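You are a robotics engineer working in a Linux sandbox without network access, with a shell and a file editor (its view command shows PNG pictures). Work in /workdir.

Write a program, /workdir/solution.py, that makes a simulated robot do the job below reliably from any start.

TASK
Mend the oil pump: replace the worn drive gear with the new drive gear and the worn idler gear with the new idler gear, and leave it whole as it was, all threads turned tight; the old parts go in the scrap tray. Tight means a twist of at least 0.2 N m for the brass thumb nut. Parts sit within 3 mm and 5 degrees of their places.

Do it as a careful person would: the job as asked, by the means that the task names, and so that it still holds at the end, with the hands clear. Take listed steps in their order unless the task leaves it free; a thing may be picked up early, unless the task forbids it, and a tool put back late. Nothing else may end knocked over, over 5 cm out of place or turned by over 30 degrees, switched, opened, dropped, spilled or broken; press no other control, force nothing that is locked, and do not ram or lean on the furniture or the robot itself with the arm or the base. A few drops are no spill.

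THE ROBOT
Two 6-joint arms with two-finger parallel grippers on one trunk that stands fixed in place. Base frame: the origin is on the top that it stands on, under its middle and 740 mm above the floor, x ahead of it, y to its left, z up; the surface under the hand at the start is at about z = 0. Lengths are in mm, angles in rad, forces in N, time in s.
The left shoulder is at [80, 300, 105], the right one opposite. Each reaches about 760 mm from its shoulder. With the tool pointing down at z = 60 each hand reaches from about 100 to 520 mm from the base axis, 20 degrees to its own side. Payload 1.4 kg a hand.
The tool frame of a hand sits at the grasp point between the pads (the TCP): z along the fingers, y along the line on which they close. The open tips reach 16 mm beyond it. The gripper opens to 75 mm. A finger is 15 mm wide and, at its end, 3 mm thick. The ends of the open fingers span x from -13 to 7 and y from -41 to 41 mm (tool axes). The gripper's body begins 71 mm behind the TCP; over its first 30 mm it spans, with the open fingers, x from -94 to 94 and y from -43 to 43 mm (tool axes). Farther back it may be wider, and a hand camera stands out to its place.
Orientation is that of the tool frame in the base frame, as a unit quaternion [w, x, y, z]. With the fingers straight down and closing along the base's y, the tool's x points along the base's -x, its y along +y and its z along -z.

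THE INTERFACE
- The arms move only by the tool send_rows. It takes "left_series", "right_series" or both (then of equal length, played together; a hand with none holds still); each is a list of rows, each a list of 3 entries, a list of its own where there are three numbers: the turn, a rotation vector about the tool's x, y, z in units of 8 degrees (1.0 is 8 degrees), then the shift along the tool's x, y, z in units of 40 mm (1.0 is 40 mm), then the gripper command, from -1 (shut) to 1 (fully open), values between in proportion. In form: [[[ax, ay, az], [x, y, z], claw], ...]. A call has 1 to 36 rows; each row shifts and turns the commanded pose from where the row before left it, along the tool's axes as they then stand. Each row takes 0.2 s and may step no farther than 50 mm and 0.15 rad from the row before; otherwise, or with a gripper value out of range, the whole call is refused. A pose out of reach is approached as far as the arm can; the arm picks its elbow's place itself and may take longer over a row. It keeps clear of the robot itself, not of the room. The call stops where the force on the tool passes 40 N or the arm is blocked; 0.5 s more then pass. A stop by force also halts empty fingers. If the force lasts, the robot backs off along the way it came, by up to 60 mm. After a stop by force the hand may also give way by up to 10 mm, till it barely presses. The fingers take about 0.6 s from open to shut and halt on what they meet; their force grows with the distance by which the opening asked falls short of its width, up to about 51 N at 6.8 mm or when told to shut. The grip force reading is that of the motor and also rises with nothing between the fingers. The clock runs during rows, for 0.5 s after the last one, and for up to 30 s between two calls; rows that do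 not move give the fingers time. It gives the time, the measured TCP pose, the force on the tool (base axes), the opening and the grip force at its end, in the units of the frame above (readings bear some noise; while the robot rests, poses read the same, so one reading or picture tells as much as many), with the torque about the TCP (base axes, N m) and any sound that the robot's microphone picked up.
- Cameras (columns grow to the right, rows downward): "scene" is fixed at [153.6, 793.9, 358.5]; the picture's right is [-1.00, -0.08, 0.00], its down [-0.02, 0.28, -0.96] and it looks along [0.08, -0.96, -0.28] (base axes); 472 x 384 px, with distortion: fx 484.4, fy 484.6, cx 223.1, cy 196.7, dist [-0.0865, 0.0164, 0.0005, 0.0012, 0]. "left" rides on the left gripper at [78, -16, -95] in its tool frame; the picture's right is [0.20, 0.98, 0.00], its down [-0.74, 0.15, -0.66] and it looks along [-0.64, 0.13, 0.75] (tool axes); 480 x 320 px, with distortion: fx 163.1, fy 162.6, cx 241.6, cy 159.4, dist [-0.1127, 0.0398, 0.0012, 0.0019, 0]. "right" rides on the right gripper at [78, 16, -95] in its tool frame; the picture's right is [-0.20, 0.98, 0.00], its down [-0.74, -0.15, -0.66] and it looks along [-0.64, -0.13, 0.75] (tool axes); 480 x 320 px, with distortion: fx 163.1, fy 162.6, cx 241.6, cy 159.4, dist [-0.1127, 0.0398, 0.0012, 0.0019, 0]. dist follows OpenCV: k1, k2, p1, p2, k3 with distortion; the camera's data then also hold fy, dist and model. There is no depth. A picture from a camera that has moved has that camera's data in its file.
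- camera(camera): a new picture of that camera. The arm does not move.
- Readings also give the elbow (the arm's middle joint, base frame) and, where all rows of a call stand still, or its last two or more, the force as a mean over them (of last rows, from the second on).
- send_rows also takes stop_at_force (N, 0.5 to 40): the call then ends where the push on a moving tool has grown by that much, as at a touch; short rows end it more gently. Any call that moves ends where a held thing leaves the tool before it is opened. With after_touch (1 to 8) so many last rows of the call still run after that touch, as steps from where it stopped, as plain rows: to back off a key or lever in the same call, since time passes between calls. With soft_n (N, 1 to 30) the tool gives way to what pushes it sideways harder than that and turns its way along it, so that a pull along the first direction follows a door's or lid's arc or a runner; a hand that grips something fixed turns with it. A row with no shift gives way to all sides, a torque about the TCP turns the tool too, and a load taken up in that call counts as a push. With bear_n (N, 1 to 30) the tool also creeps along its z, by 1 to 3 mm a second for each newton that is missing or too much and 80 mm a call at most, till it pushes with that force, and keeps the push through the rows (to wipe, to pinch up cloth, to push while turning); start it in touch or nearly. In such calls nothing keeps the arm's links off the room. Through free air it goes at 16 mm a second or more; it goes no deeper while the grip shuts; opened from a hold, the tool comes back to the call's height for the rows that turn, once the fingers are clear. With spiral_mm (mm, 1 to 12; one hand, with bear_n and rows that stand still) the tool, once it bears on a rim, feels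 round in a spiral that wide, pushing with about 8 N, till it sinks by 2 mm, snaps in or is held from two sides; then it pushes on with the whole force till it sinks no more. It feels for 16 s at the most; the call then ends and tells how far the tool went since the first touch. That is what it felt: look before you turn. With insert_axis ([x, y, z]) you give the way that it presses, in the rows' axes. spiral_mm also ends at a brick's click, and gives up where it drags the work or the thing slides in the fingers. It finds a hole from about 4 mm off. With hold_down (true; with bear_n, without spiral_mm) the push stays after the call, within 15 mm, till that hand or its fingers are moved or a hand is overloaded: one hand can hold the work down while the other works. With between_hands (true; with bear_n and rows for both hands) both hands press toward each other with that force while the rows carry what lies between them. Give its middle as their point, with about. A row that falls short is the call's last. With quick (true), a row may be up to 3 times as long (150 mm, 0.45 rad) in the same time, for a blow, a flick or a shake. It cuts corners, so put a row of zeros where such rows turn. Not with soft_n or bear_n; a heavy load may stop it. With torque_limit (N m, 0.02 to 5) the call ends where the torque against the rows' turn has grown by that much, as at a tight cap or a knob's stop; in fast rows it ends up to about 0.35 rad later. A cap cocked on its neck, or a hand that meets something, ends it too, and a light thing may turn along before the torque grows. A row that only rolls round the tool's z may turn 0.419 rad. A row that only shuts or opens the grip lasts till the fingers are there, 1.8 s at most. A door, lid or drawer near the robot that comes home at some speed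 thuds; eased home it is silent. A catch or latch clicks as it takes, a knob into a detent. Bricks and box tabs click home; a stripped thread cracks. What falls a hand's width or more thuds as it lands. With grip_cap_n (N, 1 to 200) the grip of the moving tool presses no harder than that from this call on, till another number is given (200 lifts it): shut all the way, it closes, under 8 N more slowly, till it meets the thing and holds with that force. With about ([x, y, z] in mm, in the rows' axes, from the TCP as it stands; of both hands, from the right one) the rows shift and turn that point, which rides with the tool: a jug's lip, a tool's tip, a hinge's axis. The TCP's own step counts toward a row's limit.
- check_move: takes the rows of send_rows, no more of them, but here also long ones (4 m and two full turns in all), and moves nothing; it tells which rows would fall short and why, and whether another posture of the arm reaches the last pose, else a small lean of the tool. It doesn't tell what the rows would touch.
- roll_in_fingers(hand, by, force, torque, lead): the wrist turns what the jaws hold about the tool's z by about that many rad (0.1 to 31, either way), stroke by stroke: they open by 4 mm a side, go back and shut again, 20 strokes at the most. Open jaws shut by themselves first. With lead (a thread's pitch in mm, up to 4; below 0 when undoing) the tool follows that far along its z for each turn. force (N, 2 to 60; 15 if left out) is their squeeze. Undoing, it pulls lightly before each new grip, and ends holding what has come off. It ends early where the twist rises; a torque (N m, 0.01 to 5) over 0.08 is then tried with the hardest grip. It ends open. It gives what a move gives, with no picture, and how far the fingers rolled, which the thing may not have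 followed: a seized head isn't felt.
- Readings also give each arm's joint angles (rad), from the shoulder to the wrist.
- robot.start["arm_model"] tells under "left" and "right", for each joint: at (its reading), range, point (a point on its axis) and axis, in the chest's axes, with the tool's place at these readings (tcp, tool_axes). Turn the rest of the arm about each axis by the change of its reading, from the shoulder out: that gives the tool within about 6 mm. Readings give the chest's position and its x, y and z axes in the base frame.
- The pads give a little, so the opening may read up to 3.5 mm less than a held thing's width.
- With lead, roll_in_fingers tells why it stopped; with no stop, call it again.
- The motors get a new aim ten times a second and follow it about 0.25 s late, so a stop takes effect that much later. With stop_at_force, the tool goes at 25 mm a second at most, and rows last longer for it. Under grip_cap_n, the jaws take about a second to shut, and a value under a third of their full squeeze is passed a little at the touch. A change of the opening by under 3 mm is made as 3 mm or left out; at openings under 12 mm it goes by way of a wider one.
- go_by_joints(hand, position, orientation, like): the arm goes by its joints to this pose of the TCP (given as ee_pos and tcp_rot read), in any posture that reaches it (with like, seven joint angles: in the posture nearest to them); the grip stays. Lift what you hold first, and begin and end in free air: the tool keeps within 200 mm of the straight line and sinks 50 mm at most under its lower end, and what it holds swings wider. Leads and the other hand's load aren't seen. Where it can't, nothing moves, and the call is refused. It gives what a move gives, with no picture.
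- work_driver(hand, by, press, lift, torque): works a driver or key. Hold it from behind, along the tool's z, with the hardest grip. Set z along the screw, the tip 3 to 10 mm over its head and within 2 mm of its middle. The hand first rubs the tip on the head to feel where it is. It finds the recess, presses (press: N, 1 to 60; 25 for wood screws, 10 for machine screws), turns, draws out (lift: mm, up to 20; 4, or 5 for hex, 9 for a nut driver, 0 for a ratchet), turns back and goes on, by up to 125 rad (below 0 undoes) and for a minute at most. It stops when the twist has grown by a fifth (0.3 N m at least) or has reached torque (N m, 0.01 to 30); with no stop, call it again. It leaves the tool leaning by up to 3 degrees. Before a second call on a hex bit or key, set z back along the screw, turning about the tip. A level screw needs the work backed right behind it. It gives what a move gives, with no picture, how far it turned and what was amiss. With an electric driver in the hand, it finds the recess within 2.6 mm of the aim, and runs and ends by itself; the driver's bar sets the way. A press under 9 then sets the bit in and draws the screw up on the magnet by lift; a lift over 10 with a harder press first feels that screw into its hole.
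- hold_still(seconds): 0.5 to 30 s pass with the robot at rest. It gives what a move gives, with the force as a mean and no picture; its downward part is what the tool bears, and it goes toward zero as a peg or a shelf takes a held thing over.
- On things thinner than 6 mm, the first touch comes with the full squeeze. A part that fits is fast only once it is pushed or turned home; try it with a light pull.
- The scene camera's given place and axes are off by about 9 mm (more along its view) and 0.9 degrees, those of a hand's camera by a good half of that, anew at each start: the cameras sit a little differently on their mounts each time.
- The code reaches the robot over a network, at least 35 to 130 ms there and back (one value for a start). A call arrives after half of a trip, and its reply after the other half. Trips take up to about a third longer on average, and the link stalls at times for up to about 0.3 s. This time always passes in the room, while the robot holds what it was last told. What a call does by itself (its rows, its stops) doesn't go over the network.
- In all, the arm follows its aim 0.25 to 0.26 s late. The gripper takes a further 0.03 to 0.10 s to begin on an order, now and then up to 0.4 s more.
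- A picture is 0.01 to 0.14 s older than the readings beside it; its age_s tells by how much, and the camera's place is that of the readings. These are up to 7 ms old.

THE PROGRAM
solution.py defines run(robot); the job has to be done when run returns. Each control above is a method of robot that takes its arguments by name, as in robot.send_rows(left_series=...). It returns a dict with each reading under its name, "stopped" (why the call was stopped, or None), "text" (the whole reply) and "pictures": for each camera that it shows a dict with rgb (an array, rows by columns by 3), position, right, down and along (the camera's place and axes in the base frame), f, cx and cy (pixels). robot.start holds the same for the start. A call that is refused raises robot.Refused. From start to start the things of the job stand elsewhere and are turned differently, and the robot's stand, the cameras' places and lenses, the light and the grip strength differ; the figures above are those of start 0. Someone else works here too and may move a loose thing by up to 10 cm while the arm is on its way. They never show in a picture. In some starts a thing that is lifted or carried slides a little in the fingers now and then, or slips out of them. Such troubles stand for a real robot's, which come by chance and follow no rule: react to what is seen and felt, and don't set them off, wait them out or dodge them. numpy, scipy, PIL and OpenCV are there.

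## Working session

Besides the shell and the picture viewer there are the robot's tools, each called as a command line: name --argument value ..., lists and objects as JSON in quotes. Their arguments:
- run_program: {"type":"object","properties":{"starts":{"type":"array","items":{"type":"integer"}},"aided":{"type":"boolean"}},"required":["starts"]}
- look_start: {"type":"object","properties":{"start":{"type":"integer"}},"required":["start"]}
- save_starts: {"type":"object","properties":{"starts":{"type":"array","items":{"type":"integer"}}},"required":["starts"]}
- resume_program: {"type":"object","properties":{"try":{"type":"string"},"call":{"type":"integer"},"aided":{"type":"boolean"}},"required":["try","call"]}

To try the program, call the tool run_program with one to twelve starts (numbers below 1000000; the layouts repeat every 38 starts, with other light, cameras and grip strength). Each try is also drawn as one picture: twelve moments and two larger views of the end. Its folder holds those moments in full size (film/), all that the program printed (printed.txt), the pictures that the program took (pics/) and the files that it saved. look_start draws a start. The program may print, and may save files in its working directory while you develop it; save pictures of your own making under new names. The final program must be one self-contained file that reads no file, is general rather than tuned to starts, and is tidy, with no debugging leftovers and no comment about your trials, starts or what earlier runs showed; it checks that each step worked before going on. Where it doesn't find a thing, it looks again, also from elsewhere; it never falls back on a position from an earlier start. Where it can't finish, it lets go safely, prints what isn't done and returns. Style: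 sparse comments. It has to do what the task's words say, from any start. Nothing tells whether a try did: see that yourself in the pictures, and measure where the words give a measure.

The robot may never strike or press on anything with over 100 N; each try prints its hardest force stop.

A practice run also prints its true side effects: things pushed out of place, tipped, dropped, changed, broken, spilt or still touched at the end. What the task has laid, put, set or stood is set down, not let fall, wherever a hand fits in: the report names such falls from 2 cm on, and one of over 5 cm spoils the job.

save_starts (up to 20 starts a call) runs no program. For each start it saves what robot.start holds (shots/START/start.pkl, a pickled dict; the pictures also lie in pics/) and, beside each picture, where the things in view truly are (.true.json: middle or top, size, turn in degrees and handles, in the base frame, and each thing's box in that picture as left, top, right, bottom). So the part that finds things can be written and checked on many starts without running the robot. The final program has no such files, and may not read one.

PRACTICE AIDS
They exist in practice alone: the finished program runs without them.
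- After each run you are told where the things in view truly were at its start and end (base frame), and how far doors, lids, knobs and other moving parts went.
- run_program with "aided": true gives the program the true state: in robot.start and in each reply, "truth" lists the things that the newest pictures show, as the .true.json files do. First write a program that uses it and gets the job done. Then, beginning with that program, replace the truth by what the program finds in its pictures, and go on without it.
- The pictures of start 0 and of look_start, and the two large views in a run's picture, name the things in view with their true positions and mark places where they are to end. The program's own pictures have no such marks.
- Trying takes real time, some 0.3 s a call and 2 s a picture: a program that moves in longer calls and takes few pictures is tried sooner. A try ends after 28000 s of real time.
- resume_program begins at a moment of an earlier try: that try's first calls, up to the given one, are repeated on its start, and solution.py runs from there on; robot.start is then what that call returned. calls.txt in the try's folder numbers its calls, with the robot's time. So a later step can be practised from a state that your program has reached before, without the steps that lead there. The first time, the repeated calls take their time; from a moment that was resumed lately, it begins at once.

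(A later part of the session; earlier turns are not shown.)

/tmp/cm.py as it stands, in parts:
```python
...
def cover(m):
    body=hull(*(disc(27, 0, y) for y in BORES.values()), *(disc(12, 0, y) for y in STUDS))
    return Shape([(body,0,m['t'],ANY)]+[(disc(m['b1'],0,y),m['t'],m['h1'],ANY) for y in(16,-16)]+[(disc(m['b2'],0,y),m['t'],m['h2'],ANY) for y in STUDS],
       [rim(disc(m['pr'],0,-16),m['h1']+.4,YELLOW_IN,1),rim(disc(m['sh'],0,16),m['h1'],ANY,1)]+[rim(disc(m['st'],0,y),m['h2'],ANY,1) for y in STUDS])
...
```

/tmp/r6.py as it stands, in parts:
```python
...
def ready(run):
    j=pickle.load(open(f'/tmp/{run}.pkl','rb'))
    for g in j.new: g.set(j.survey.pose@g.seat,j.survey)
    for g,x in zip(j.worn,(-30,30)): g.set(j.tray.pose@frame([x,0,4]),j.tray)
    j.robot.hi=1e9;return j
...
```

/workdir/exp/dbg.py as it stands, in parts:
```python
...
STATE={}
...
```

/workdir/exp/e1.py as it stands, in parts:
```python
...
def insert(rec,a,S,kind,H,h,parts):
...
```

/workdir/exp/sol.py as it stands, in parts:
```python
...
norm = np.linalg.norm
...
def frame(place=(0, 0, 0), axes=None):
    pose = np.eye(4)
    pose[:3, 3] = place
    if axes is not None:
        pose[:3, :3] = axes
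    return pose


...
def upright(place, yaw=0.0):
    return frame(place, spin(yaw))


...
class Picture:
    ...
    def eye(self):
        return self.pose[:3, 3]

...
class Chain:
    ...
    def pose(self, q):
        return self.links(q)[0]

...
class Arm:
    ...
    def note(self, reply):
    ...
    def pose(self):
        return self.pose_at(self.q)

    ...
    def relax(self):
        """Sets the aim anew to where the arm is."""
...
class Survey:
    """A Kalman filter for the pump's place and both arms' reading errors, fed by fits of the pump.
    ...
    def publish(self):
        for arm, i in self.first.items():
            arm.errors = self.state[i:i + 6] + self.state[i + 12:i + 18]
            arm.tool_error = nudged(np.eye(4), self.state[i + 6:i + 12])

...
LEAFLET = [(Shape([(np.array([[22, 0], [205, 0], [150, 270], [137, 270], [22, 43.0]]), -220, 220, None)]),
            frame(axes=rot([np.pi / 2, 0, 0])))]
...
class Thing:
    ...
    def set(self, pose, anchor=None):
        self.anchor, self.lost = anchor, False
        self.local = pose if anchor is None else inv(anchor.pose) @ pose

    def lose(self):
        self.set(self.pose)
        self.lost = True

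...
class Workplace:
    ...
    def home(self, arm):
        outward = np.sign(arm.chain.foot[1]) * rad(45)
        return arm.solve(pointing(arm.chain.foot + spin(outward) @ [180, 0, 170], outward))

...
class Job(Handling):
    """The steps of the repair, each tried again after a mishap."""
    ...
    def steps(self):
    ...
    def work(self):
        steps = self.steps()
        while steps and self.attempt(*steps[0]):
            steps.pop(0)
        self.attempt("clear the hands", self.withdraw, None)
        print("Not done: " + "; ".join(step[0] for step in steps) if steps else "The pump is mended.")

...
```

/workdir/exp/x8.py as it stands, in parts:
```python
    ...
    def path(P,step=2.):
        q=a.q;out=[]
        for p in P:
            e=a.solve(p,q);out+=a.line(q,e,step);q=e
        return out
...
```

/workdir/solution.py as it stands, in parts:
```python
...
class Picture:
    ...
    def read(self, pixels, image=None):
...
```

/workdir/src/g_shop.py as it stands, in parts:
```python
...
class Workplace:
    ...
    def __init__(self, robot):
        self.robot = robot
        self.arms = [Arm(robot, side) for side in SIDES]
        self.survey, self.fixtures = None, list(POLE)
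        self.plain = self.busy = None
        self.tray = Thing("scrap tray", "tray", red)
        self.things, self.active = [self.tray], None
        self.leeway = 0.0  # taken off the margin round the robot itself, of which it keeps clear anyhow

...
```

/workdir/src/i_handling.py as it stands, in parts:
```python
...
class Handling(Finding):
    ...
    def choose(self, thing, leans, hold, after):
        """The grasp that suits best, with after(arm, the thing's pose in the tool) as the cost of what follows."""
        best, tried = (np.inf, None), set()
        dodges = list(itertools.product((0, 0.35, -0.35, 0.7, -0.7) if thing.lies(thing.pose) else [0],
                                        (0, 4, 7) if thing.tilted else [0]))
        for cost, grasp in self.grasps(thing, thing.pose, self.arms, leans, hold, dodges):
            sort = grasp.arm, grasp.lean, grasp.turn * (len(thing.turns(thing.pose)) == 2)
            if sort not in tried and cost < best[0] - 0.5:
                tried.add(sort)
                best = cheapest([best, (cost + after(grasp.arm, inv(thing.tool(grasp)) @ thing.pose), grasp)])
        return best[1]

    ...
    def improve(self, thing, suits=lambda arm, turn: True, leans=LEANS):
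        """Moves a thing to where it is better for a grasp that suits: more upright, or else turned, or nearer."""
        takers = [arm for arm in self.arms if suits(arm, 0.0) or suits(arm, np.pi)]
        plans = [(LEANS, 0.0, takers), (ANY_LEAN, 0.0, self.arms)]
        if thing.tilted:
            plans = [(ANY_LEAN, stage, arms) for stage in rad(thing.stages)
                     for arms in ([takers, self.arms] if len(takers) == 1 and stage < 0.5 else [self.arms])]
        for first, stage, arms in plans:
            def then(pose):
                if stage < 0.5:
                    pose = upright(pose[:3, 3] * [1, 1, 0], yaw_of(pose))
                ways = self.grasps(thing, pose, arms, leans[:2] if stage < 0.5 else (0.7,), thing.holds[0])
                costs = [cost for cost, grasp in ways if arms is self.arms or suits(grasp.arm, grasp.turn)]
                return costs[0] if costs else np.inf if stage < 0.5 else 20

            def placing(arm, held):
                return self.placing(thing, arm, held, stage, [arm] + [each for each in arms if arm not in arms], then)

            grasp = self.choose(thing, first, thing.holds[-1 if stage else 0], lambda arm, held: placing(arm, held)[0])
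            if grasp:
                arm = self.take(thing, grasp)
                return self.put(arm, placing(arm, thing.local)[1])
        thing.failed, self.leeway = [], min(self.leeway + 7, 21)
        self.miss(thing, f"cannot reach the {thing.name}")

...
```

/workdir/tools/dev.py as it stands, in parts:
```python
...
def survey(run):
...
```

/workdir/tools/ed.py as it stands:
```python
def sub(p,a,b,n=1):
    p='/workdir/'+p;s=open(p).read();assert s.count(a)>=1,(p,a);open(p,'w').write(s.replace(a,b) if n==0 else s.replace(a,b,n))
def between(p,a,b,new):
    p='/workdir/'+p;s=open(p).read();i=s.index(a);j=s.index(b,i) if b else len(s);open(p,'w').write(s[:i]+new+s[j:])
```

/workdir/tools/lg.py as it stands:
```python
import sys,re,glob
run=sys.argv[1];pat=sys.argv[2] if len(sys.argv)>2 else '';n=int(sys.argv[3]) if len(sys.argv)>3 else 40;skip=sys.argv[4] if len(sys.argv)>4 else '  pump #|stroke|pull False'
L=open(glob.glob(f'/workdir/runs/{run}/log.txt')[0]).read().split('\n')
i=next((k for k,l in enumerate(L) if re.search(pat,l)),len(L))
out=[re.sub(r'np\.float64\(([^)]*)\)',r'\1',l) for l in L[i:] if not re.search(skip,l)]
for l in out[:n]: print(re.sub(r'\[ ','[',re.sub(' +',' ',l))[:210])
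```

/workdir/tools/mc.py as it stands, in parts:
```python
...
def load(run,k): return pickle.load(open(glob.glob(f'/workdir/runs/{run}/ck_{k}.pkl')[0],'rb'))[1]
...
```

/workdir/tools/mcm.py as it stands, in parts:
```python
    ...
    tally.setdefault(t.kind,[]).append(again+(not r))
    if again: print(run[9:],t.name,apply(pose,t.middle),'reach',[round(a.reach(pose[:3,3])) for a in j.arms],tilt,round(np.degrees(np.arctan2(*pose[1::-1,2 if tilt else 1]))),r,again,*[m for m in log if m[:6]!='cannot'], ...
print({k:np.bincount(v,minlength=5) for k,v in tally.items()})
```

```bash
cd /workdir/tools; time (timeout 500 python3 mcm.py 0 110 8 > /tmp/x0.txt & timeout 500 python3 mcm.py 2 110 8 > /tmp/x1.txt; wait); cat /tmp/x0.txt /tmp/x1.txt | cut -c1-170
```

```text
89 cover [ 400.2 -341.2   10. ] reach [726, 343] 0 -52 False 3
92 cover [79.1 36.  10. ] reach [265, 337] 0 -56 False 3
81 cover [ 184.2 -295.    10. ] reach [608, 124] 0 65 False 3
37 cover [ 367.3 -363.9   10. ] reach [732, 314] 0 -34 False 3
81 cover [ 151.6 -260.9   10. ] reach [568, 100] 0 102 True 3 r54/-0.6/0/0 ->0 r54/0.0/0/0
89 cover [ 350.4 -333.6   10. ] reach [697, 292] 0 115 False 3
76 cover [ 443.9 -278.3   10. ] reach [694, 385] 0 143 False 3
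{'cover': array([103,   0,   0,   1,   6])}
81 cover [ 141.7 -246.1   10. ] reach [552, 98] 0 97 True 3 r54/-0.3/0/0 ->0 r54/0.0/0/0
88 cover [ 355.  -438.2   10. ] reach [795, 326] 0 -95 False 3
82 cover [ 256.1 -336.1   10. ] reach [666, 199] 0 -33 True 3 r54/0.8/0/0 ->0 r54/0.0/0/0
85 cover [ 343.7 -233.6   10. ] reach [604, 291] 0 -8 False 3
88 cover [ 433.6 -332.7   10. ] reach [735, 375] 0 28 False 3
81 cover [ 235.2 -125.3   10. ] reach [460, 247] 0 89 False 3
74 cover [ 142.3 -158.9   10. ] reach [466, 163] 0 120 False 3
82 cover [ 252.1 -289.5   10. ] reach [620, 192] 0 -170 False 3
81 cover [ 157.1 -271.5   10. ] reach [580, 101] 0 -91 True 3 r54/-0.3/0/0 ->0 r54/0.0/0/0
85 cover [ 327.2 -310.8   10. ] reach [667, 268] 0 -73 False 3
82 cover [ 397.6 -251.9   10. ] reach [647, 341] 0 -115 False 3
85 cover [ 319.1 -234.3   10. ] reach [594, 267] 0 159 False 3
{'cover': array([98,  0,  0,  3,  9])}
real	2m27.982s
user	4m20.678s
sys	0m2.121s
```

```bash
cd /workdir; cat > /tmp/e4.py <<'EOF'
import sys;sys.path.insert(0,'/workdir/tools')
from ed import *
sub('src/i_handling.py','min(self.leeway + 7, 21)','min(self.leeway + 7, 14)')
sub('src/i_handling.py','''        best, tried = (np.inf, None), set()
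''','''        best, tried = (np.inf, None), set()
        hold = hold._replace(opening=hold.opening - (hold.opening - hold.width) * self.leeway / 26)
''')
sub('src/g_shop.py','''# taken off the margin round the robot itself, of which it keeps clear anyhow''','''# grows where a thing is hard to get at: narrows the fingers' play and the robot's margin''')
EOF
python3 /tmp/e4.py; python3 tools/build.py; awk 'length>120' src/*.py; cd tools; sed -i "s/    if again: print/    if again: print([round(clearance(carried(pose,t.dots),s)) for s in (j.tray.shapes,placed(PUMP,j.survey.pose),j.fixtures[:1],j.fixtures[1:],sum([x.shapes for x in j.nuts if x is not t],[]))],end=' ')\n    if again: print/" mcm.py; time (timeout 500 python3 mcm.py 0 110 8 > /tmp/x0.txt & timeout 500 python3 mcm.py 2 110 8 > /tmp/x1.txt; wait); cat /tmp/x0.txt /tmp/x1.txt | cut -c1-170
```

```text
[40, 40, 40, 16, 40] 89 cover [ 400.2 -341.2   10. ] reach [726, 343] 0 -52 True 1 r54/0.8/0/0 ->0 r54/0.0/0/0
[40, 40, 7, 40, 8] 92 cover [79.1 36.  10. ] reach [265, 337] 0 -56 False 3
[5, 40, 40, 40, 40] 81 cover [ 184.2 -295.    10. ] reach [608, 124] 0 65 False 3
[5, 40, 40, 40, 40] 37 cover [ 367.3 -363.9   10. ] reach [732, 314] 0 -34 False 3
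[25, 40, 40, 40, 40] 81 cover [ 151.6 -260.9   10. ] reach [568, 100] 0 102 False 3
[13, 40, 40, 40, 40] 89 cover [ 350.4 -333.6   10. ] reach [697, 292] 0 115 True 1 r54/0.0/0/0 ->0 r54/0.0/0/0
[40, 40, 40, 17, 40] 76 cover [ 443.9 -278.3   10. ] reach [694, 385] 0 143 True 2 r54/0.0/0/0 ->0 r54/0.0/0/0
{'cover': array([103,   2,   1,   0,   4])}
[40, 40, 40, 40, 40] 81 cover [ 141.7 -246.1   10. ] reach [552, 98] 0 97 False 3
[5, 40, 40, 40, 40] 88 cover [ 355.  -438.2   10. ] reach [795, 326] 0 -95 False 3
[12, 40, 40, 40, 40] 82 cover [ 256.1 -336.1   10. ] reach [666, 199] 0 -33 True 2 r54/0.2/0/0
[10, 9, 40, 40, 40] 85 cover [ 343.7 -233.6   10. ] reach [604, 291] 0 -8 True 2 r54/0.0/0/0
[40, 40, 40, 9, 40] 88 cover [ 433.6 -332.7   10. ] reach [735, 375] 0 28 False 3
[40, 11, 40, 40, 18] 81 cover [ 235.2 -125.3   10. ] reach [460, 247] 0 89 True 2 r54/0.0/0/0
[40, 7, 40, 40, 40] 74 cover [ 142.3 -158.9   10. ] reach [466, 163] 0 120 True 2 l54/0.4/0/0
[40, 15, 40, 40, 40] 82 cover [ 252.1 -289.5   10. ] reach [620, 192] 0 -170 False 3
[27, 40, 40, 40, 40] 81 cover [ 157.1 -271.5   10. ] reach [580, 101] 0 -91 True 2 r54/-0.3/0/0 ->0 r54/0.0/0/0
[7, 40, 40, 40, 40] 85 cover [ 327.2 -310.8   10. ] reach [667, 268] 0 -73 False 3
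[40, 8, 40, 32, 40] 82 cover [ 397.6 -251.9   10. ] reach [647, 341] 0 -115 True 1 r54/0.0/0/0
[6, 6, 40, 40, 40] 85 cover [ 319.1 -234.3   10. ] reach [594, 267] 0 159 True 1 r54/0.0/0/0 ->0 r54/0.0/0/0
{'cover': array([98,  2,  5,  0,  5])}
real	2m26.347s
user	4m9.074s
sys	0m1.868s
```

```bash
cd /workdir; cat exp/y_plain.py; cat exp/harness.py | head -120; cat tools/build.py; grep -n camera runs/048_start1020/calls.txt | awk -F'[: ]' '$2>560 && $2<665{printf "%s ",$2}'; echo; grep -n camera runs/048_start1022/calls.txt | awk -F'[: ]' '$2>370 && $2<430{printf "%s ",$2}'
```

```text
from dbg import *
@guarded
def run(rec): go(rec)
"""Development only: records calls, keeps checkpoints."""
import pickle,glob,os,json,traceback,numpy as np
np.set_printoptions(precision=2,suppress=True,linewidth=200)
DEG=np.array([1,1,1,57.296,57.296,57.296])
REC=None
def _rec(): return REC
class Rec:
    def __init__(s,robot):
        global REC
        REC=s;s.robot=robot;s.start=robot.start;s.Refused=robot.Refused;s.n=0;s.log=[];s.shots=[];s.truth={};s.last=None
        s.seen(robot.start)
    def __reduce__(s): return (_rec,())
    def seen(s,r):
        t=r.get('truth')
        if t: s.raw_truth=t
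    def __getattr__(s,name):
        f=getattr(s.robot,name)
        def call(**k):
            r=f(**k);s.n+=1;s.seen(r)
            s.log.append((s.n,name,k,{a:b for a,b in r.items() if a!='pictures'}))
            if name!='camera' and 'time_s' in r: s.last=r
            return r
        return call
    def keep(s,tag,picture,**k):
        s.shots.append(dict(tag=tag,n=s.n,rgb=picture.rgb,pose=picture.pose.copy(),raw=dict(f=picture.focal[0],fy=picture.focal[1],cx=picture.centre[0],cy=picture.centre[1],dist=picture.dist),hand=list(picture.hand),truth=getattr(s,'raw_truth',None),**k))
    def checkpoint(s,name,state):
        pickle.dump((s.n,state),open(f'ck_{name}.pkl','wb'));print('CHECKPOINT',name,'call',s.n)
    def restore(s,run,name):
        s.n,state=pickle.load(open(glob.glob(f'/workdir/runs/{run}*/ck_{name}.pkl')[0],'rb'));return state
    def save(s): pickle.dump(dict(log=s.log,shots=s.shots),open('data.pkl','wb'))
def guarded(f):
    def run(robot):
        rec=Rec(robot)
        try: f(rec)
        except Exception: print(traceback.format_exc())
        finally: rec.save()
    return run
def show(tag,a,goal=None):
    from sol import gap
    r=a.reply;h=a.side
    print(f"[{REC.n} {r['time_s']}] {tag} {h[0]}",a.pose[:3,3],'' if goal is None else gap(goal,a.pose)*DEG,'F',r[h+'_force'],r[h+'_torque'],'w',r[h+'_width'],r[h+'_grip_force'],r['stopped'] or '')
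def extra(r):
    "the reply's text without the plain readings"
    return ' | '.join(l for l in r['text'].split('\n') if not l.startswith(('left_','right_','chest','time_s')))
def tr(*names):
    for t in REC.raw_truth:
        if any(n in t['name'] for n in names): print('      truth',t['name'],t.get('centre',t.get('top')),'yaw',t.get('yaw'),'tilt',t.get('tilt'),t.get('foot_top_z'))
import glob,sys
src=''.join(open(f).read() for f in sorted(glob.glob('/workdir/src/*.py')))
open('/workdir/exp/sol.py','w').write(src)
if len(sys.argv)>1:
    if sys.argv[1]=='final': open('/workdir/solution.py','w').write(src)
    else: open('/workdir/solution.py','w').write(f"import sys\nsys.path.insert(0,'/workdir/exp')\n"+open(f'/workdir/exp/{sys.argv[1]}.py').read())
563 565 573 576 579 582 585 588 591 596 599 609 659 
377 380 383 386 389 393 396 399 406 409 412 415 418 422 425 428 
```

```bash
cd /workdir; cat exp/dbg.py | head -150; cat runs/048_start1022/calls.txt | sed -n '395,408p'; sed -n '594,612p' runs/048_start1020/calls.txt
```

```text
"""Development only: logs the job's inner steps."""
import sol,harness,time,os,sys
from sol import *
from harness import *
def R(): return harness.REC
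OUT=[]
_oi=Picture.__init__
def _pi(s,raw,pose=None): _oi(s,raw,pose);s.rgb=np.asarray(raw['rgb'])
Picture.__init__=_pi
Arm.force=property(lambda a:np.array(a.reply[a.side+'_force']))
def log(*a):
    r=R();t=r.last['time_s'] if r.last else 0
    s=f'[{r.n} {t:.0f}] '+' '.join(str(x) for x in a)
    open('log.txt','a').write(s+'\n')
def P(pose): return np.r_[pose[:3,3],np.degrees(pose[:2,2]),np.degrees(yaw_of(pose))].round(1)
def truth(thing):
    key={'nut':'nut','cover':'cover','tray':'tray'}.get(thing.kind,thing.name)
    L=[t for t in getattr(R(),'raw_truth',[]) if key in t['name'] and 'centre' in t]
    if not L: return ''
    t=min(L,key=lambda t:norm(np.array(t['centre'][:2])-thing.pose[:2,3]))
    return f"T{t['centre'][:2]} z{t['foot_top_z'][0]} y{t['yaw']} t{t['tilt']}"
def wrap_m(cls,name,after=None,before=None):
    o=getattr(cls,name)
    def f(*a,**k):
        if before: before(*a,**k)
        t=time.time();r=o(*a,**k)
        if after: after(r,time.time()-t,*a,**k)
        return r
    setattr(cls,name,f)
STATE={}
def keep(r,t,arm):
    j=STATE.get('job');rec=R()
    import cv2
    rec.keep(STATE.get('step',''),r,q=r.q,side=arm.side,width=r.width,tool=r.tool,
             things=[(x.name,x.kind,x.pose,x.lost,type(x.anchor).__name__) for x in j.things],pump=j.survey.pose if j.survey else None)
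    rec.shots[-1]['truth']=None
wrap_m(Arm,'look',keep)
LIKES=[]
ol=sol.likeness
def lk(p,v): r=ol(p,v);LIKES.append(r);return r
sol.likeness=lk
def L():
    s=' '.join(f'{x:.2f}' for x in LIKES[-4:]);LIKES.clear();return s
N=lambda:f'#{len(R().shots)-1}'
o_s=Survey.sight
def sg(s,shot,*a,**k):
    b=shot.refresh().tool.copy();r=o_s(s,shot,*a,**k)
    if STATE['job'].survey: log('  pump',N(),f'{r:.2f}',(gap(b,shot.tool)*DEG).round(1))
    return r
Survey.sight=sg
o_h=Finding.sight
def hs(j,arm,thing,doubt):
    b=thing.pose;LIKES.clear()
    try: return o_h(j,arm,thing,doubt)
    finally:
        if thing.anchor is not j.survey: log('  sight',N(),thing.name,L(),P(thing.pose),'d',(thing.pose-b)[:3,3].round(1),truth(thing))
Finding.sight=hs
o_hh=Finding.sight_held
def hh(j,shot):
    arm=shot.arm;t=j.held_by(arm);b=t.local;LIKES.clear();o_hh(j,shot);log('  held',N(),L(),t.local[:3,3].round(1),'d',(gap(b,t.local)*DEG).round(1),'at',P(t.pose),'w',arm.width,truth(t))
Finding.sight_held=hh
o_r=sol.recognise
def rg(thing,place,shots,others,tilts,*a):
    t=time.time();r=o_r(thing,place,shots,others,tilts,*a);STATE['rec']=(place,len(tilts),f'{time.time()-t:.1f}s');return r
sol.recognise=rg
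o_j=sol.judge
def jg(thing,poses,shots,others):
    LIKES.clear();r=o_j(thing,poses,shots,others)
    log('  judge',N(),thing.name,*STATE['rec'],f'spare {r[0]:.2f}',np.round(LIKES,2),apply(r[2],thing.middle).round(0),'tilt',round(np.degrees(tilt_of(r[2]))),r[3].ravel());return r
sol.judge=jg
wrap_m(Finding,'find',lambda r,t,j,*w:log(' FOUND',[(x.name,x.place.round(0),round(np.degrees(tilt_of(x.pose))),type(x.anchor).__name__,truth(x)) for x in w]))
wrap_m(Finding,'search_pump',lambda r,t,j,thing,*a:log(' search_pump',N(),thing.name,'lost' if thing.lost else P(thing.local),f'{max(LIKES or [0]):.2f}',truth(thing)),lambda *a:LIKES.clear())
wrap_m(Job,'sort_gears',lambda r,t,j:log(' sort',r,[g.signs.ravel() for g in j.new]))
wrap_m(Handling,'choose',lambda r,t,j,thing,*a:log(' choose',thing.name,r and (r.arm.side,round(r.turn,2),r.lean,r.hold.width,r.roll,r.rise),f'{t:.1f}s'))
wrap_m(Handling,'put',before=lambda j,arm,pose,*a:log(' put',arm.side,pose is not None and (P(pose),round(np.degrees(tilt_of(pose))))))
wrap_m(Handling,'let_go',before=lambda j,arm,*a:log(' let go',P(j.held_by(arm).pose),arm.force))
wrap_m(Handling,'close_on',lambda r,t,j,thing,g:log(' closed',thing.name,g.arm.width,(apply(inv(g.arm.pose)@thing.pose,g.hold.height*UP)-PINCH).round(1)))
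wrap_m(Job,'strokes',lambda r,t,j,arm,nut:log('  strokes',arm.side,np.round(r,1)))
wrap_m(Job,'comes_off',lambda r,t,j,arm:log('  pull',r,arm.pose[2,3].round(1),arm.force))
def pressed(r,t,arm,poses,*a,**k):
    j=STATE['job'];h=j.held_by(arm)
    if h and h.seat is not None and norm(j.over_seat(h)[:2,3])<20: log('   press',P(j.over_seat(h)),arm.force)
wrap_m(Arm,'press',pressed)
def sent(r,t,arm,*a,**k):
    if not r: log('   STOP',arm.side,P(arm.pose),arm.force,arm.reply[arm.side+'_torque'],extra(arm.reply)[-230:])
    elif 'heard' in arm.reply['text'] or 'sound' in arm.reply['text']: log('   SOUND',extra(arm.reply)[-200:])
wrap_m(Arm,'send',sent)
wrap_m(Job,'tighten',lambda r,t,j,arm,nut,*a:log('  tighten',r,[e[3][arm.side+'_torque'][2] for e in R().log[-10:] if e[1]=='send_rows']))
wrap_m(Job,'regrip',before=lambda j,arm,nut,*a:log('   stroke end',arm.twist,arm.force,'grip',arm.reply[arm.side+'_grip_force'],arm.width,'z',nut.local[2,3].round(1),truth(nut)))
o_fe=sol.fit_edges
def fe(pose,views,*a,**k):
    r=o_fe(pose,views,*a,**k)
    if sys._getframe(1).f_code.co_name=='check_down': log('  inspect',f'{r.support:.2f}',r.count,(gap(pose,r.pose)*DEG).round(1))
    return r
sol.fit_edges=fe
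def begin(j,title,step,thing):
    STATE['job']=j;STATE['step']=title;log('STEP',title)
    k=STATE['k']=STATE.get('k',-1)+1
    pickle.dump((R().n,j),open(f'ck_{k}.pkl','wb'))
wrap_m(Job,'attempt',before=begin)
def pr(*a):
    print(*a);log('PRINT',*a)
    if sys.exc_info()[0] and not issubclass(sys.exc_info()[0],Trouble): print(traceback.format_exc()[-900:])
sol.print=pr
def go(rec,run=None,first=0,last=99,ck=None):
    j=rec.restore(run,first if ck is None else ck) if run else Job(rec)
    STATE['job']=j;STATE['k']=first-1
    steps=j.steps()[first:last+1];j.steps=lambda:steps
    Job.__getstate__=lambda s:{k:v for k,v in s.__dict__.items() if k!='steps'}
    t=time.process_time();j.work();print('sim',rec.last['time_s'],'calls',rec.n,'pics',len(rec.shots),'cpu',round(time.process_time()-t))
395 758.4 s send_rows
396 758.4 s camera
397 769.9 s send_rows
398 770.7 s send_rows
399 770.7 s camera
400 771.6 s send_rows
401 774.1 s send_rows
402 775.5 s send_rows
403 776.7 s send_rows
404 781.0 s send_rows
405 781.7 s send_rows
406 781.8 s camera
407 788.0 s send_rows
408 788.8 s send_rows
594 1220.0 s send_rows
595 1220.9 s send_rows
596 1221.0 s camera
597 1221.8 s go_by_joints
598 1223.4 s send_rows
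599 1223.5 s camera
600 1225.3 s send_rows
601 1226.7 s send_rows
602 1228.6 s send_rows
603 1230.2 s send_rows
604 1232.2 s send_rows
605 1233.8 s send_rows
606 1235.9 s send_rows
607 1237.5 s send_rows
608 1239.9 s send_rows
609 1239.9 s camera
610 1242.0 s send_rows
611 1242.7 s send_rows
612 1243.5 s go_by_joints
```

```bash
cd /workdir; cat > /tmp/r8.py <<'EOF'
import sys;sys.path.insert(0,'/tmp')
from r6 import *
for run in ('048_start1020','048_start1022'):
    j=ready(run)
    pickle.dump(dict(state=j.survey.state,spread=j.survey.spread,mounts=[a.mount for a in j.arms],leaf=[p for s,p in j.fixtures[1:]],plain=j.plain,busy=j.busy,tray=j.tray.pose),open(f'/workdir/exp/state_{run[-4:]}.pkl','wb'))
EOF
python3 /tmp/r8.py; cat > exp/y_state.py <<'EOF'
from dbg import *
def rebuild(rec,start):
    S=pickle.load(open(f'/workdir/exp/state_{start}.pkl','rb'));rec.start=pickle.load(open(f'/workdir/shots/{start}/start.pkl','rb'))
    j=Job(rec);STATE['job']=j;r=rec.hold_still(seconds=.5)
    for a,m in zip(j.arms,S['mounts']): a.note(r);a.mount=m;a.goal=a.q;a.opening=a.width;a.relax()
    j.survey=Survey(j.arms,np.eye(4));j.survey.state,j.survey.spread=S['state'],S['spread'];j.survey.publish()
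    j.fixtures+=[(LEAFLET[0][0],p) for p in S['leaf']];j.plain,j.busy=S['plain'],S['busy'];j.tray.set(S['tray'])
    for g in j.new: g.set(j.survey.pose@g.seat,j.survey)
    for g,x in zip(j.worn,(-30,30)): g.set(j.tray.pose@frame([x,0,4]),j.tray)
    j.active=max(j.arms,key=lambda a:norm(a.q-j.home(a)));return j
@guarded
def run(rec):
    t=rec.robot.start['time_s']
    if t>1000:
        j=rebuild(rec,1020);first=10
        for x in (j.cover,j.nuts[0]): x.set(j.survey.pose@x.seat,j.survey)
        j.nuts[1].set(upright([291,-156,0]));j.nuts[1].lose()
    else:
        j=rebuild(rec,1022);first=8
        j.nuts[0].set(upright([152,103,0]));j.nuts[1].set(upright([241,-209,0]));j.cover.set(upright([194,-338,0]));j.cover.lose()
    STATE['k']=first-1;steps=j.steps()[first:];j.steps=lambda:steps
    Job.__getstate__=lambda s:{k:v for k,v in s.__dict__.items() if k!='steps'}
    j.work()
EOF
python3 tools/build.py y_state; sed -n '586,593p' runs/048_start1020/calls.txt
```

```text
586 1185.4 s send_rows
587 1186.1 s send_rows
588 1186.2 s camera
589 1192.3 s send_rows
590 1193.0 s send_rows
591 1193.1 s camera
592 1208.5 s send_rows
593 1217.4 s send_rows
```

resume_program --try "048_start1020" --call 590 --aided true

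```text
start 1020: the program ran to its end; ended at 1546 s after 167 calls; force stops 0; side effects: none; picture: runs/051_start1020/film.png
truly, at the start (base frame, mm): new drive gear middle [158.0, 193.0, 34.0], turned 39.0 degrees; new idler gear middle [94.0, 11.0, 25.0], turned -41.0 degrees; pump cover middle [220.0, 0.0, 79.0], turned -90.0 degrees; brass thumb nut middle [220.0, 62.0, 95.0], turned -90.0 degrees; brass thumb nut middle [220.0, -62.0, 95.0], turned -90.0 degrees; worn drive gear middle [220.0, 16.0, 69.0], turned -90.0 degrees; scrap tray top [241.0, -330.0, 4.0], turned -105.0 degrees; scrap tray middle [241.0, -330.0, 15.0], turned -105.0 degrees; leaflet middle [527.0, -113.0, 133.0], turned -78.0 degrees
truly, at the end (base frame, mm): new drive gear middle [220.0, 16.0, 69.0], turned 91.0 degrees; pump cover middle [220.0, 0.0, 79.0], turned -90.0 degrees; brass thumb nut middle [220.0, 62.0, 95.0], turned 33.0 degrees; brass thumb nut middle [220.0, -62.0, 95.0], turned -2.0 degrees; worn drive gear middle [219.0, -358.0, 38.0], turned -169.0 degrees; worn idler gear middle [265.0, -309.0, 29.0], turned -73.0 degrees; scrap tray top [240.0, -333.0, 4.0], turned -105.0 degrees; scrap tray middle [240.0, -333.0, 15.0], turned -105.0 degrees; exhaust valve box middle [-40.0, -400.0, 14.0], turned -96.0 degrees
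A thumb nut is tight: the twist reads 0.61 N m.
The pump is mended.
```

resume_program --try "048_start1022" --call 398 --aided true

```text
start 1022: the program ran to its end; ended at 1251 s after 233 calls; force stops 0; side effects: none; picture: runs/052_start1022/film.png
truly, at the start (base frame, mm): new drive gear middle [388.0, 155.0, 34.0], turned 160.0 degrees; pump cover middle [220.0, -50.0, 79.0], turned -90.0 degrees; brass thumb nut middle [220.0, 12.0, 95.0], turned -90.0 degrees; brass thumb nut middle [220.0, -112.0, 95.0], turned -90.0 degrees; worn drive gear middle [220.0, -34.0, 69.0], turned -90.0 degrees; scrap tray top [366.0, -271.0, 4.0], turned -99.0 degrees; scrap tray middle [366.0, -271.0, 15.0], turned -99.0 degrees; leaflet middle [588.0, 23.0, 133.0], turned -91.0 degrees
truly, at the end (base frame, mm): new drive gear middle [220.0, -34.0, 69.0], turned 90.0 degrees; pump cover middle [220.0, -49.0, 79.0], turned -90.0 degrees; brass thumb nut middle [220.0, 12.0, 95.0], turned 27.0 degrees; brass thumb nut middle [220.0, -112.0, 95.0], turned 18.0 degrees; worn drive gear middle [344.0, -296.0, 38.0], turned -109.0 degrees; worn idler gear middle [389.0, -245.0, 29.0], turned -111.0 degrees; scrap tray top [366.0, -271.0, 4.0], turned -99.0 degrees; exhaust valve box middle [-40.0, -450.0, 14.0], turned -96.0 degrees; scrap tray middle [366.0, -271.0, 15.0], turned -99.0 degrees
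Trying to put the cover on: the cover needs another grasp
Trying to put the cover on: cannot reach the cover
A thumb nut is tight: the twist reads 0.51 N m.
A thumb nut is tight: the twist reads 0.62 N m.
The pump is mended.
```

```bash
cd /workdir; python3 tools/build.py final; python3 tools/lg.py 051_start1020 STEP 40 '  pump #|stroke|pull False|judge|held|press' | cut -c1-170; echo; python3 tools/lg.py 052_start1022 STEP 32 '  pump #|stroke|pull False|judge|held|press' | cut -c1-170
```

```text
[3 1196] STEP screw a thumb nut tight
[24 1238] FOUND [('thumb nut', array([289., -146., 12.]), 90, 'NoneType', 'T[291.0, -158.0] z-3.0 y-87.0 t90')]
[24 1238] choose thumb nut None 1.7s
[24 1238] choose thumb nut ('right', 0.0, 0.7, 27.0, 0, 0) 3.3s
[27 1253] sight #7 thumb nut 0.71 0.72 0.50 [305.9 -143.5 11.9 -56.5 -9.4 -170.6] d [6.8 0.9 -0.5] T[291.0, -158.0] z-3.0 y-87.0 t90
[30 1256] sight #8 thumb nut 0.76 0.75 0.48 [308.2 -143. 10.4 -56.4 -9.8 -170.2] d [2.3 0.4 -1.5] T[291.0, -158.0] z-3.0 y-87.0 t90
[38 1266] sight #9 thumb nut 0.87 0.88 0.50 [307.1 -143.7 11.8 -56.4 -10.1 -170. ] d [-1.1 -0.6 1.4] T[291.0, -158.0] z-3.0 y-87.0 t90
[39 1267] closed thumb nut 27.4 [1.6 -0.4 -1.7]
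[41 1270] put right (array([250.9, -154.3, 2.8, -16.7, 13.4, 141.4]), 22)
[45 1279] let go [252.3 -153.8 0. -17.2 13.4 141.3] [2.7 -1.9 5.9]
[90 1385] FOUND [('thumb nut', array([259., -169., 4.]), 3, 'NoneType', 'T[256.0, -175.0] z0.0 y-117.0 t0')]
[90 1385] choose thumb nut ('right', 0.39, 0.0, 27.0, 0, 0) 0.5s
[93 1392] sight #25 thumb nut 0.89 0.89 0.50 [260.1 -166.9 -4.8 2.6 2.1 0.1] d [1.4 2.1 1.1] T[256.0, -175.0] z0.0 y-117.0 t0
[96 1395] sight #26 thumb nut 0.88 0.88 0.49 [259. -166.2 -3.9 2.6 2.1 -0. ] d [-1.1 0.7 1. ] T[256.0, -175.0] z0.0 y-117.0 t0
[100 1400] sight #27 thumb nut 0.88 0.89 0.58 [257.8 -166.3 -2.3 2.6 2.1 -0. ] d [-1.2 -0.1 1.5] T[256.0, -175.0] z0.0 y-117.0 t0
[101 1401] closed thumb nut 26.8 [1.9 -0.3 -1.3]
[153 1519] PRINT A thumb nut is tight: the twist reads 0.61 N m.
[155 1522] tighten True [0.03, -0.03, 0.32, -0.35, 0.43, 0.61, 0.0, -0.02]
[155 1522] STEP see that the pump is whole
[164 1536] inspect 0.71 1272 [0.3 -0.2 0.6 0. -0.3 0.1]
[164 1536] inspect 0.83 201 [0.2 -0.4 0.4 0.1 0.1 0. ]
[164 1536] inspect 0.86 294 [-0.1 -0.1 0.1 0.1 0.4 0. ]
[164 1536] STEP clear the hands
[167 1546] PRINT The pump is mended.


[3 773] STEP put the cover on
[25 816] FOUND [('cover', array([191., -335., 7.]), 0, 'NoneType', 'T[194.0, -338.0] z0.0 y120.0 t0')]
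[25 816] choose cover None 0.1s
[25 816] choose cover None 0.1s
[25 816] choose cover ('right', 0.0, -0.6, 54.0, 0, 0) 0.9s
[28 828] sight #7 cover 0.68 [187.3 -332.5 -1.3 0.4 0.1 -148.9] d [-3.4 2.9 1.8] T[194.0, -338.0] z0.0 y120.0 t0
[28 828] PRINT Trying to put the cover on: the cover needs another grasp
[30 831] choose cover None 0.1s
[30 831] choose cover None 0.1s
[30 831] choose cover None 0.3s
[30 831] PRINT Trying to put the cover on: cannot reach the cover
[54 885] FOUND [('cover', array([191., -335., 7.]), 0, 'NoneType', 'T[194.0, -338.0] z0.0 y120.0 t0')]
[54 885] choose cover ('right', 0.0, 0.4, 54.0, 0, 0) 0.1s
[58 897] sight #15 cover 0.63 [192.1 -337.3 -3. 0.3 0.4 -149.1] d [1.4 -2.7 -0.4] T[194.0, -338.0] z0.0 y120.0 t0
[61 900] sight #16 cover 0.59 [191.6 -337.2 -3.6 0. 0.5 -149.3] d [-0.5 0.1 -0.6] T[194.0, -338.0] z0.0 y120.0 t0
[65 904] sight #17 cover 0.59 [191.5 -336.6 -3.5 -0.1 0.6 -149.2] d [-0.1 0.6 0.1] T[194.0, -338.0] z0.0 y120.0 t0
[66 906] closed cover 53.5 [0.6 -0.5 -0.1]
[79 928] let go [213.5 -49. 68.4 0.2 0.2 0.6] [-0.2 0.3 -1.8]
[83 932] inspect 0.76 513 [0. 0.3 -0.6 0.5 -0.3 0.1]
[83 932] STEP screw a thumb nut tight
[83 932] choose thumb nut ('left', 4.32, 0.0, 27.0, 0, 0) 0.7s
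[88 950] sight #22 thumb nut 0.93 0.93 0.52 [143.1 103.9 -1.4 -0. -0. -0. ] d [-8.9 0.9 -1.4] T[152.0, 103.0] z0.0 y-121.0 t0
[91 952] sight #23 thumb nut 0.92 0.92 0.57 [142.1 103.5 -2.1 -0. -0. -0. ] d [-1. -0.5 -0.7] T[152.0, 103.0] z0.0 y-121.0 t0
[95 957] sight #24 thumb nut 0.93 0.93 0.60 [141.8 104.3 -0.9 -0. -0. 0. ] d [-0.4 0.9 1.3] T[152.0, 103.0] z0.0 y-121.0 t0
[96 958] closed thumb nut 26.5 [1.1 -0.8 -1.1]
[150 1076] PRINT A thumb nut is tight: the twist reads 0.51 N m.
[152 1079] tighten True [0.03, 0.06, 0.05, 0.03, 0.09, 0.23, 0.39, 0.51, 0.05, -0.02]
[152 1079] STEP screw a thumb nut tight
[152 1079] choose thumb nut ('right', 0.0, 0.0, 27.0, 0, 0) 0.5s
[157 1093] sight #28 thumb nut 0.96 0.96 0.65 [236.4 -208.9 -4.5 0. -0. -0.2] d [-4.6 0.1 -4.5] T[241.0, -209.0] z0.0 y-129.0 t0
[160 1096] sight #29 thumb nut 0.95 0.95 0.53 [234.9 -207.9 -3.3 0. -0. 0. ] d [-1.5 1. 1.2] T[241.0, -209.0] z0.0 y-129.0 t0
[166 1103] sight #30 thumb nut 0.95 0.95 0.51 [233.5 -207.4 -2.1 0. -0. 0. ] d [-1.4 0.5 1.2] T[241.0, -209.0] z0.0 y-129.0 t0
```

```bash
cd /workdir; cp solution.py exp/final_053.py; awk 'length>120' solution.py; python3 -m pyflakes solution.py 2>&1 | head; python3 -c "import ast;ast.parse(open('solution.py').read())"; wc -l solution.py
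```

```text
python3.13: No module named pyflakes
2296 solution.py
```

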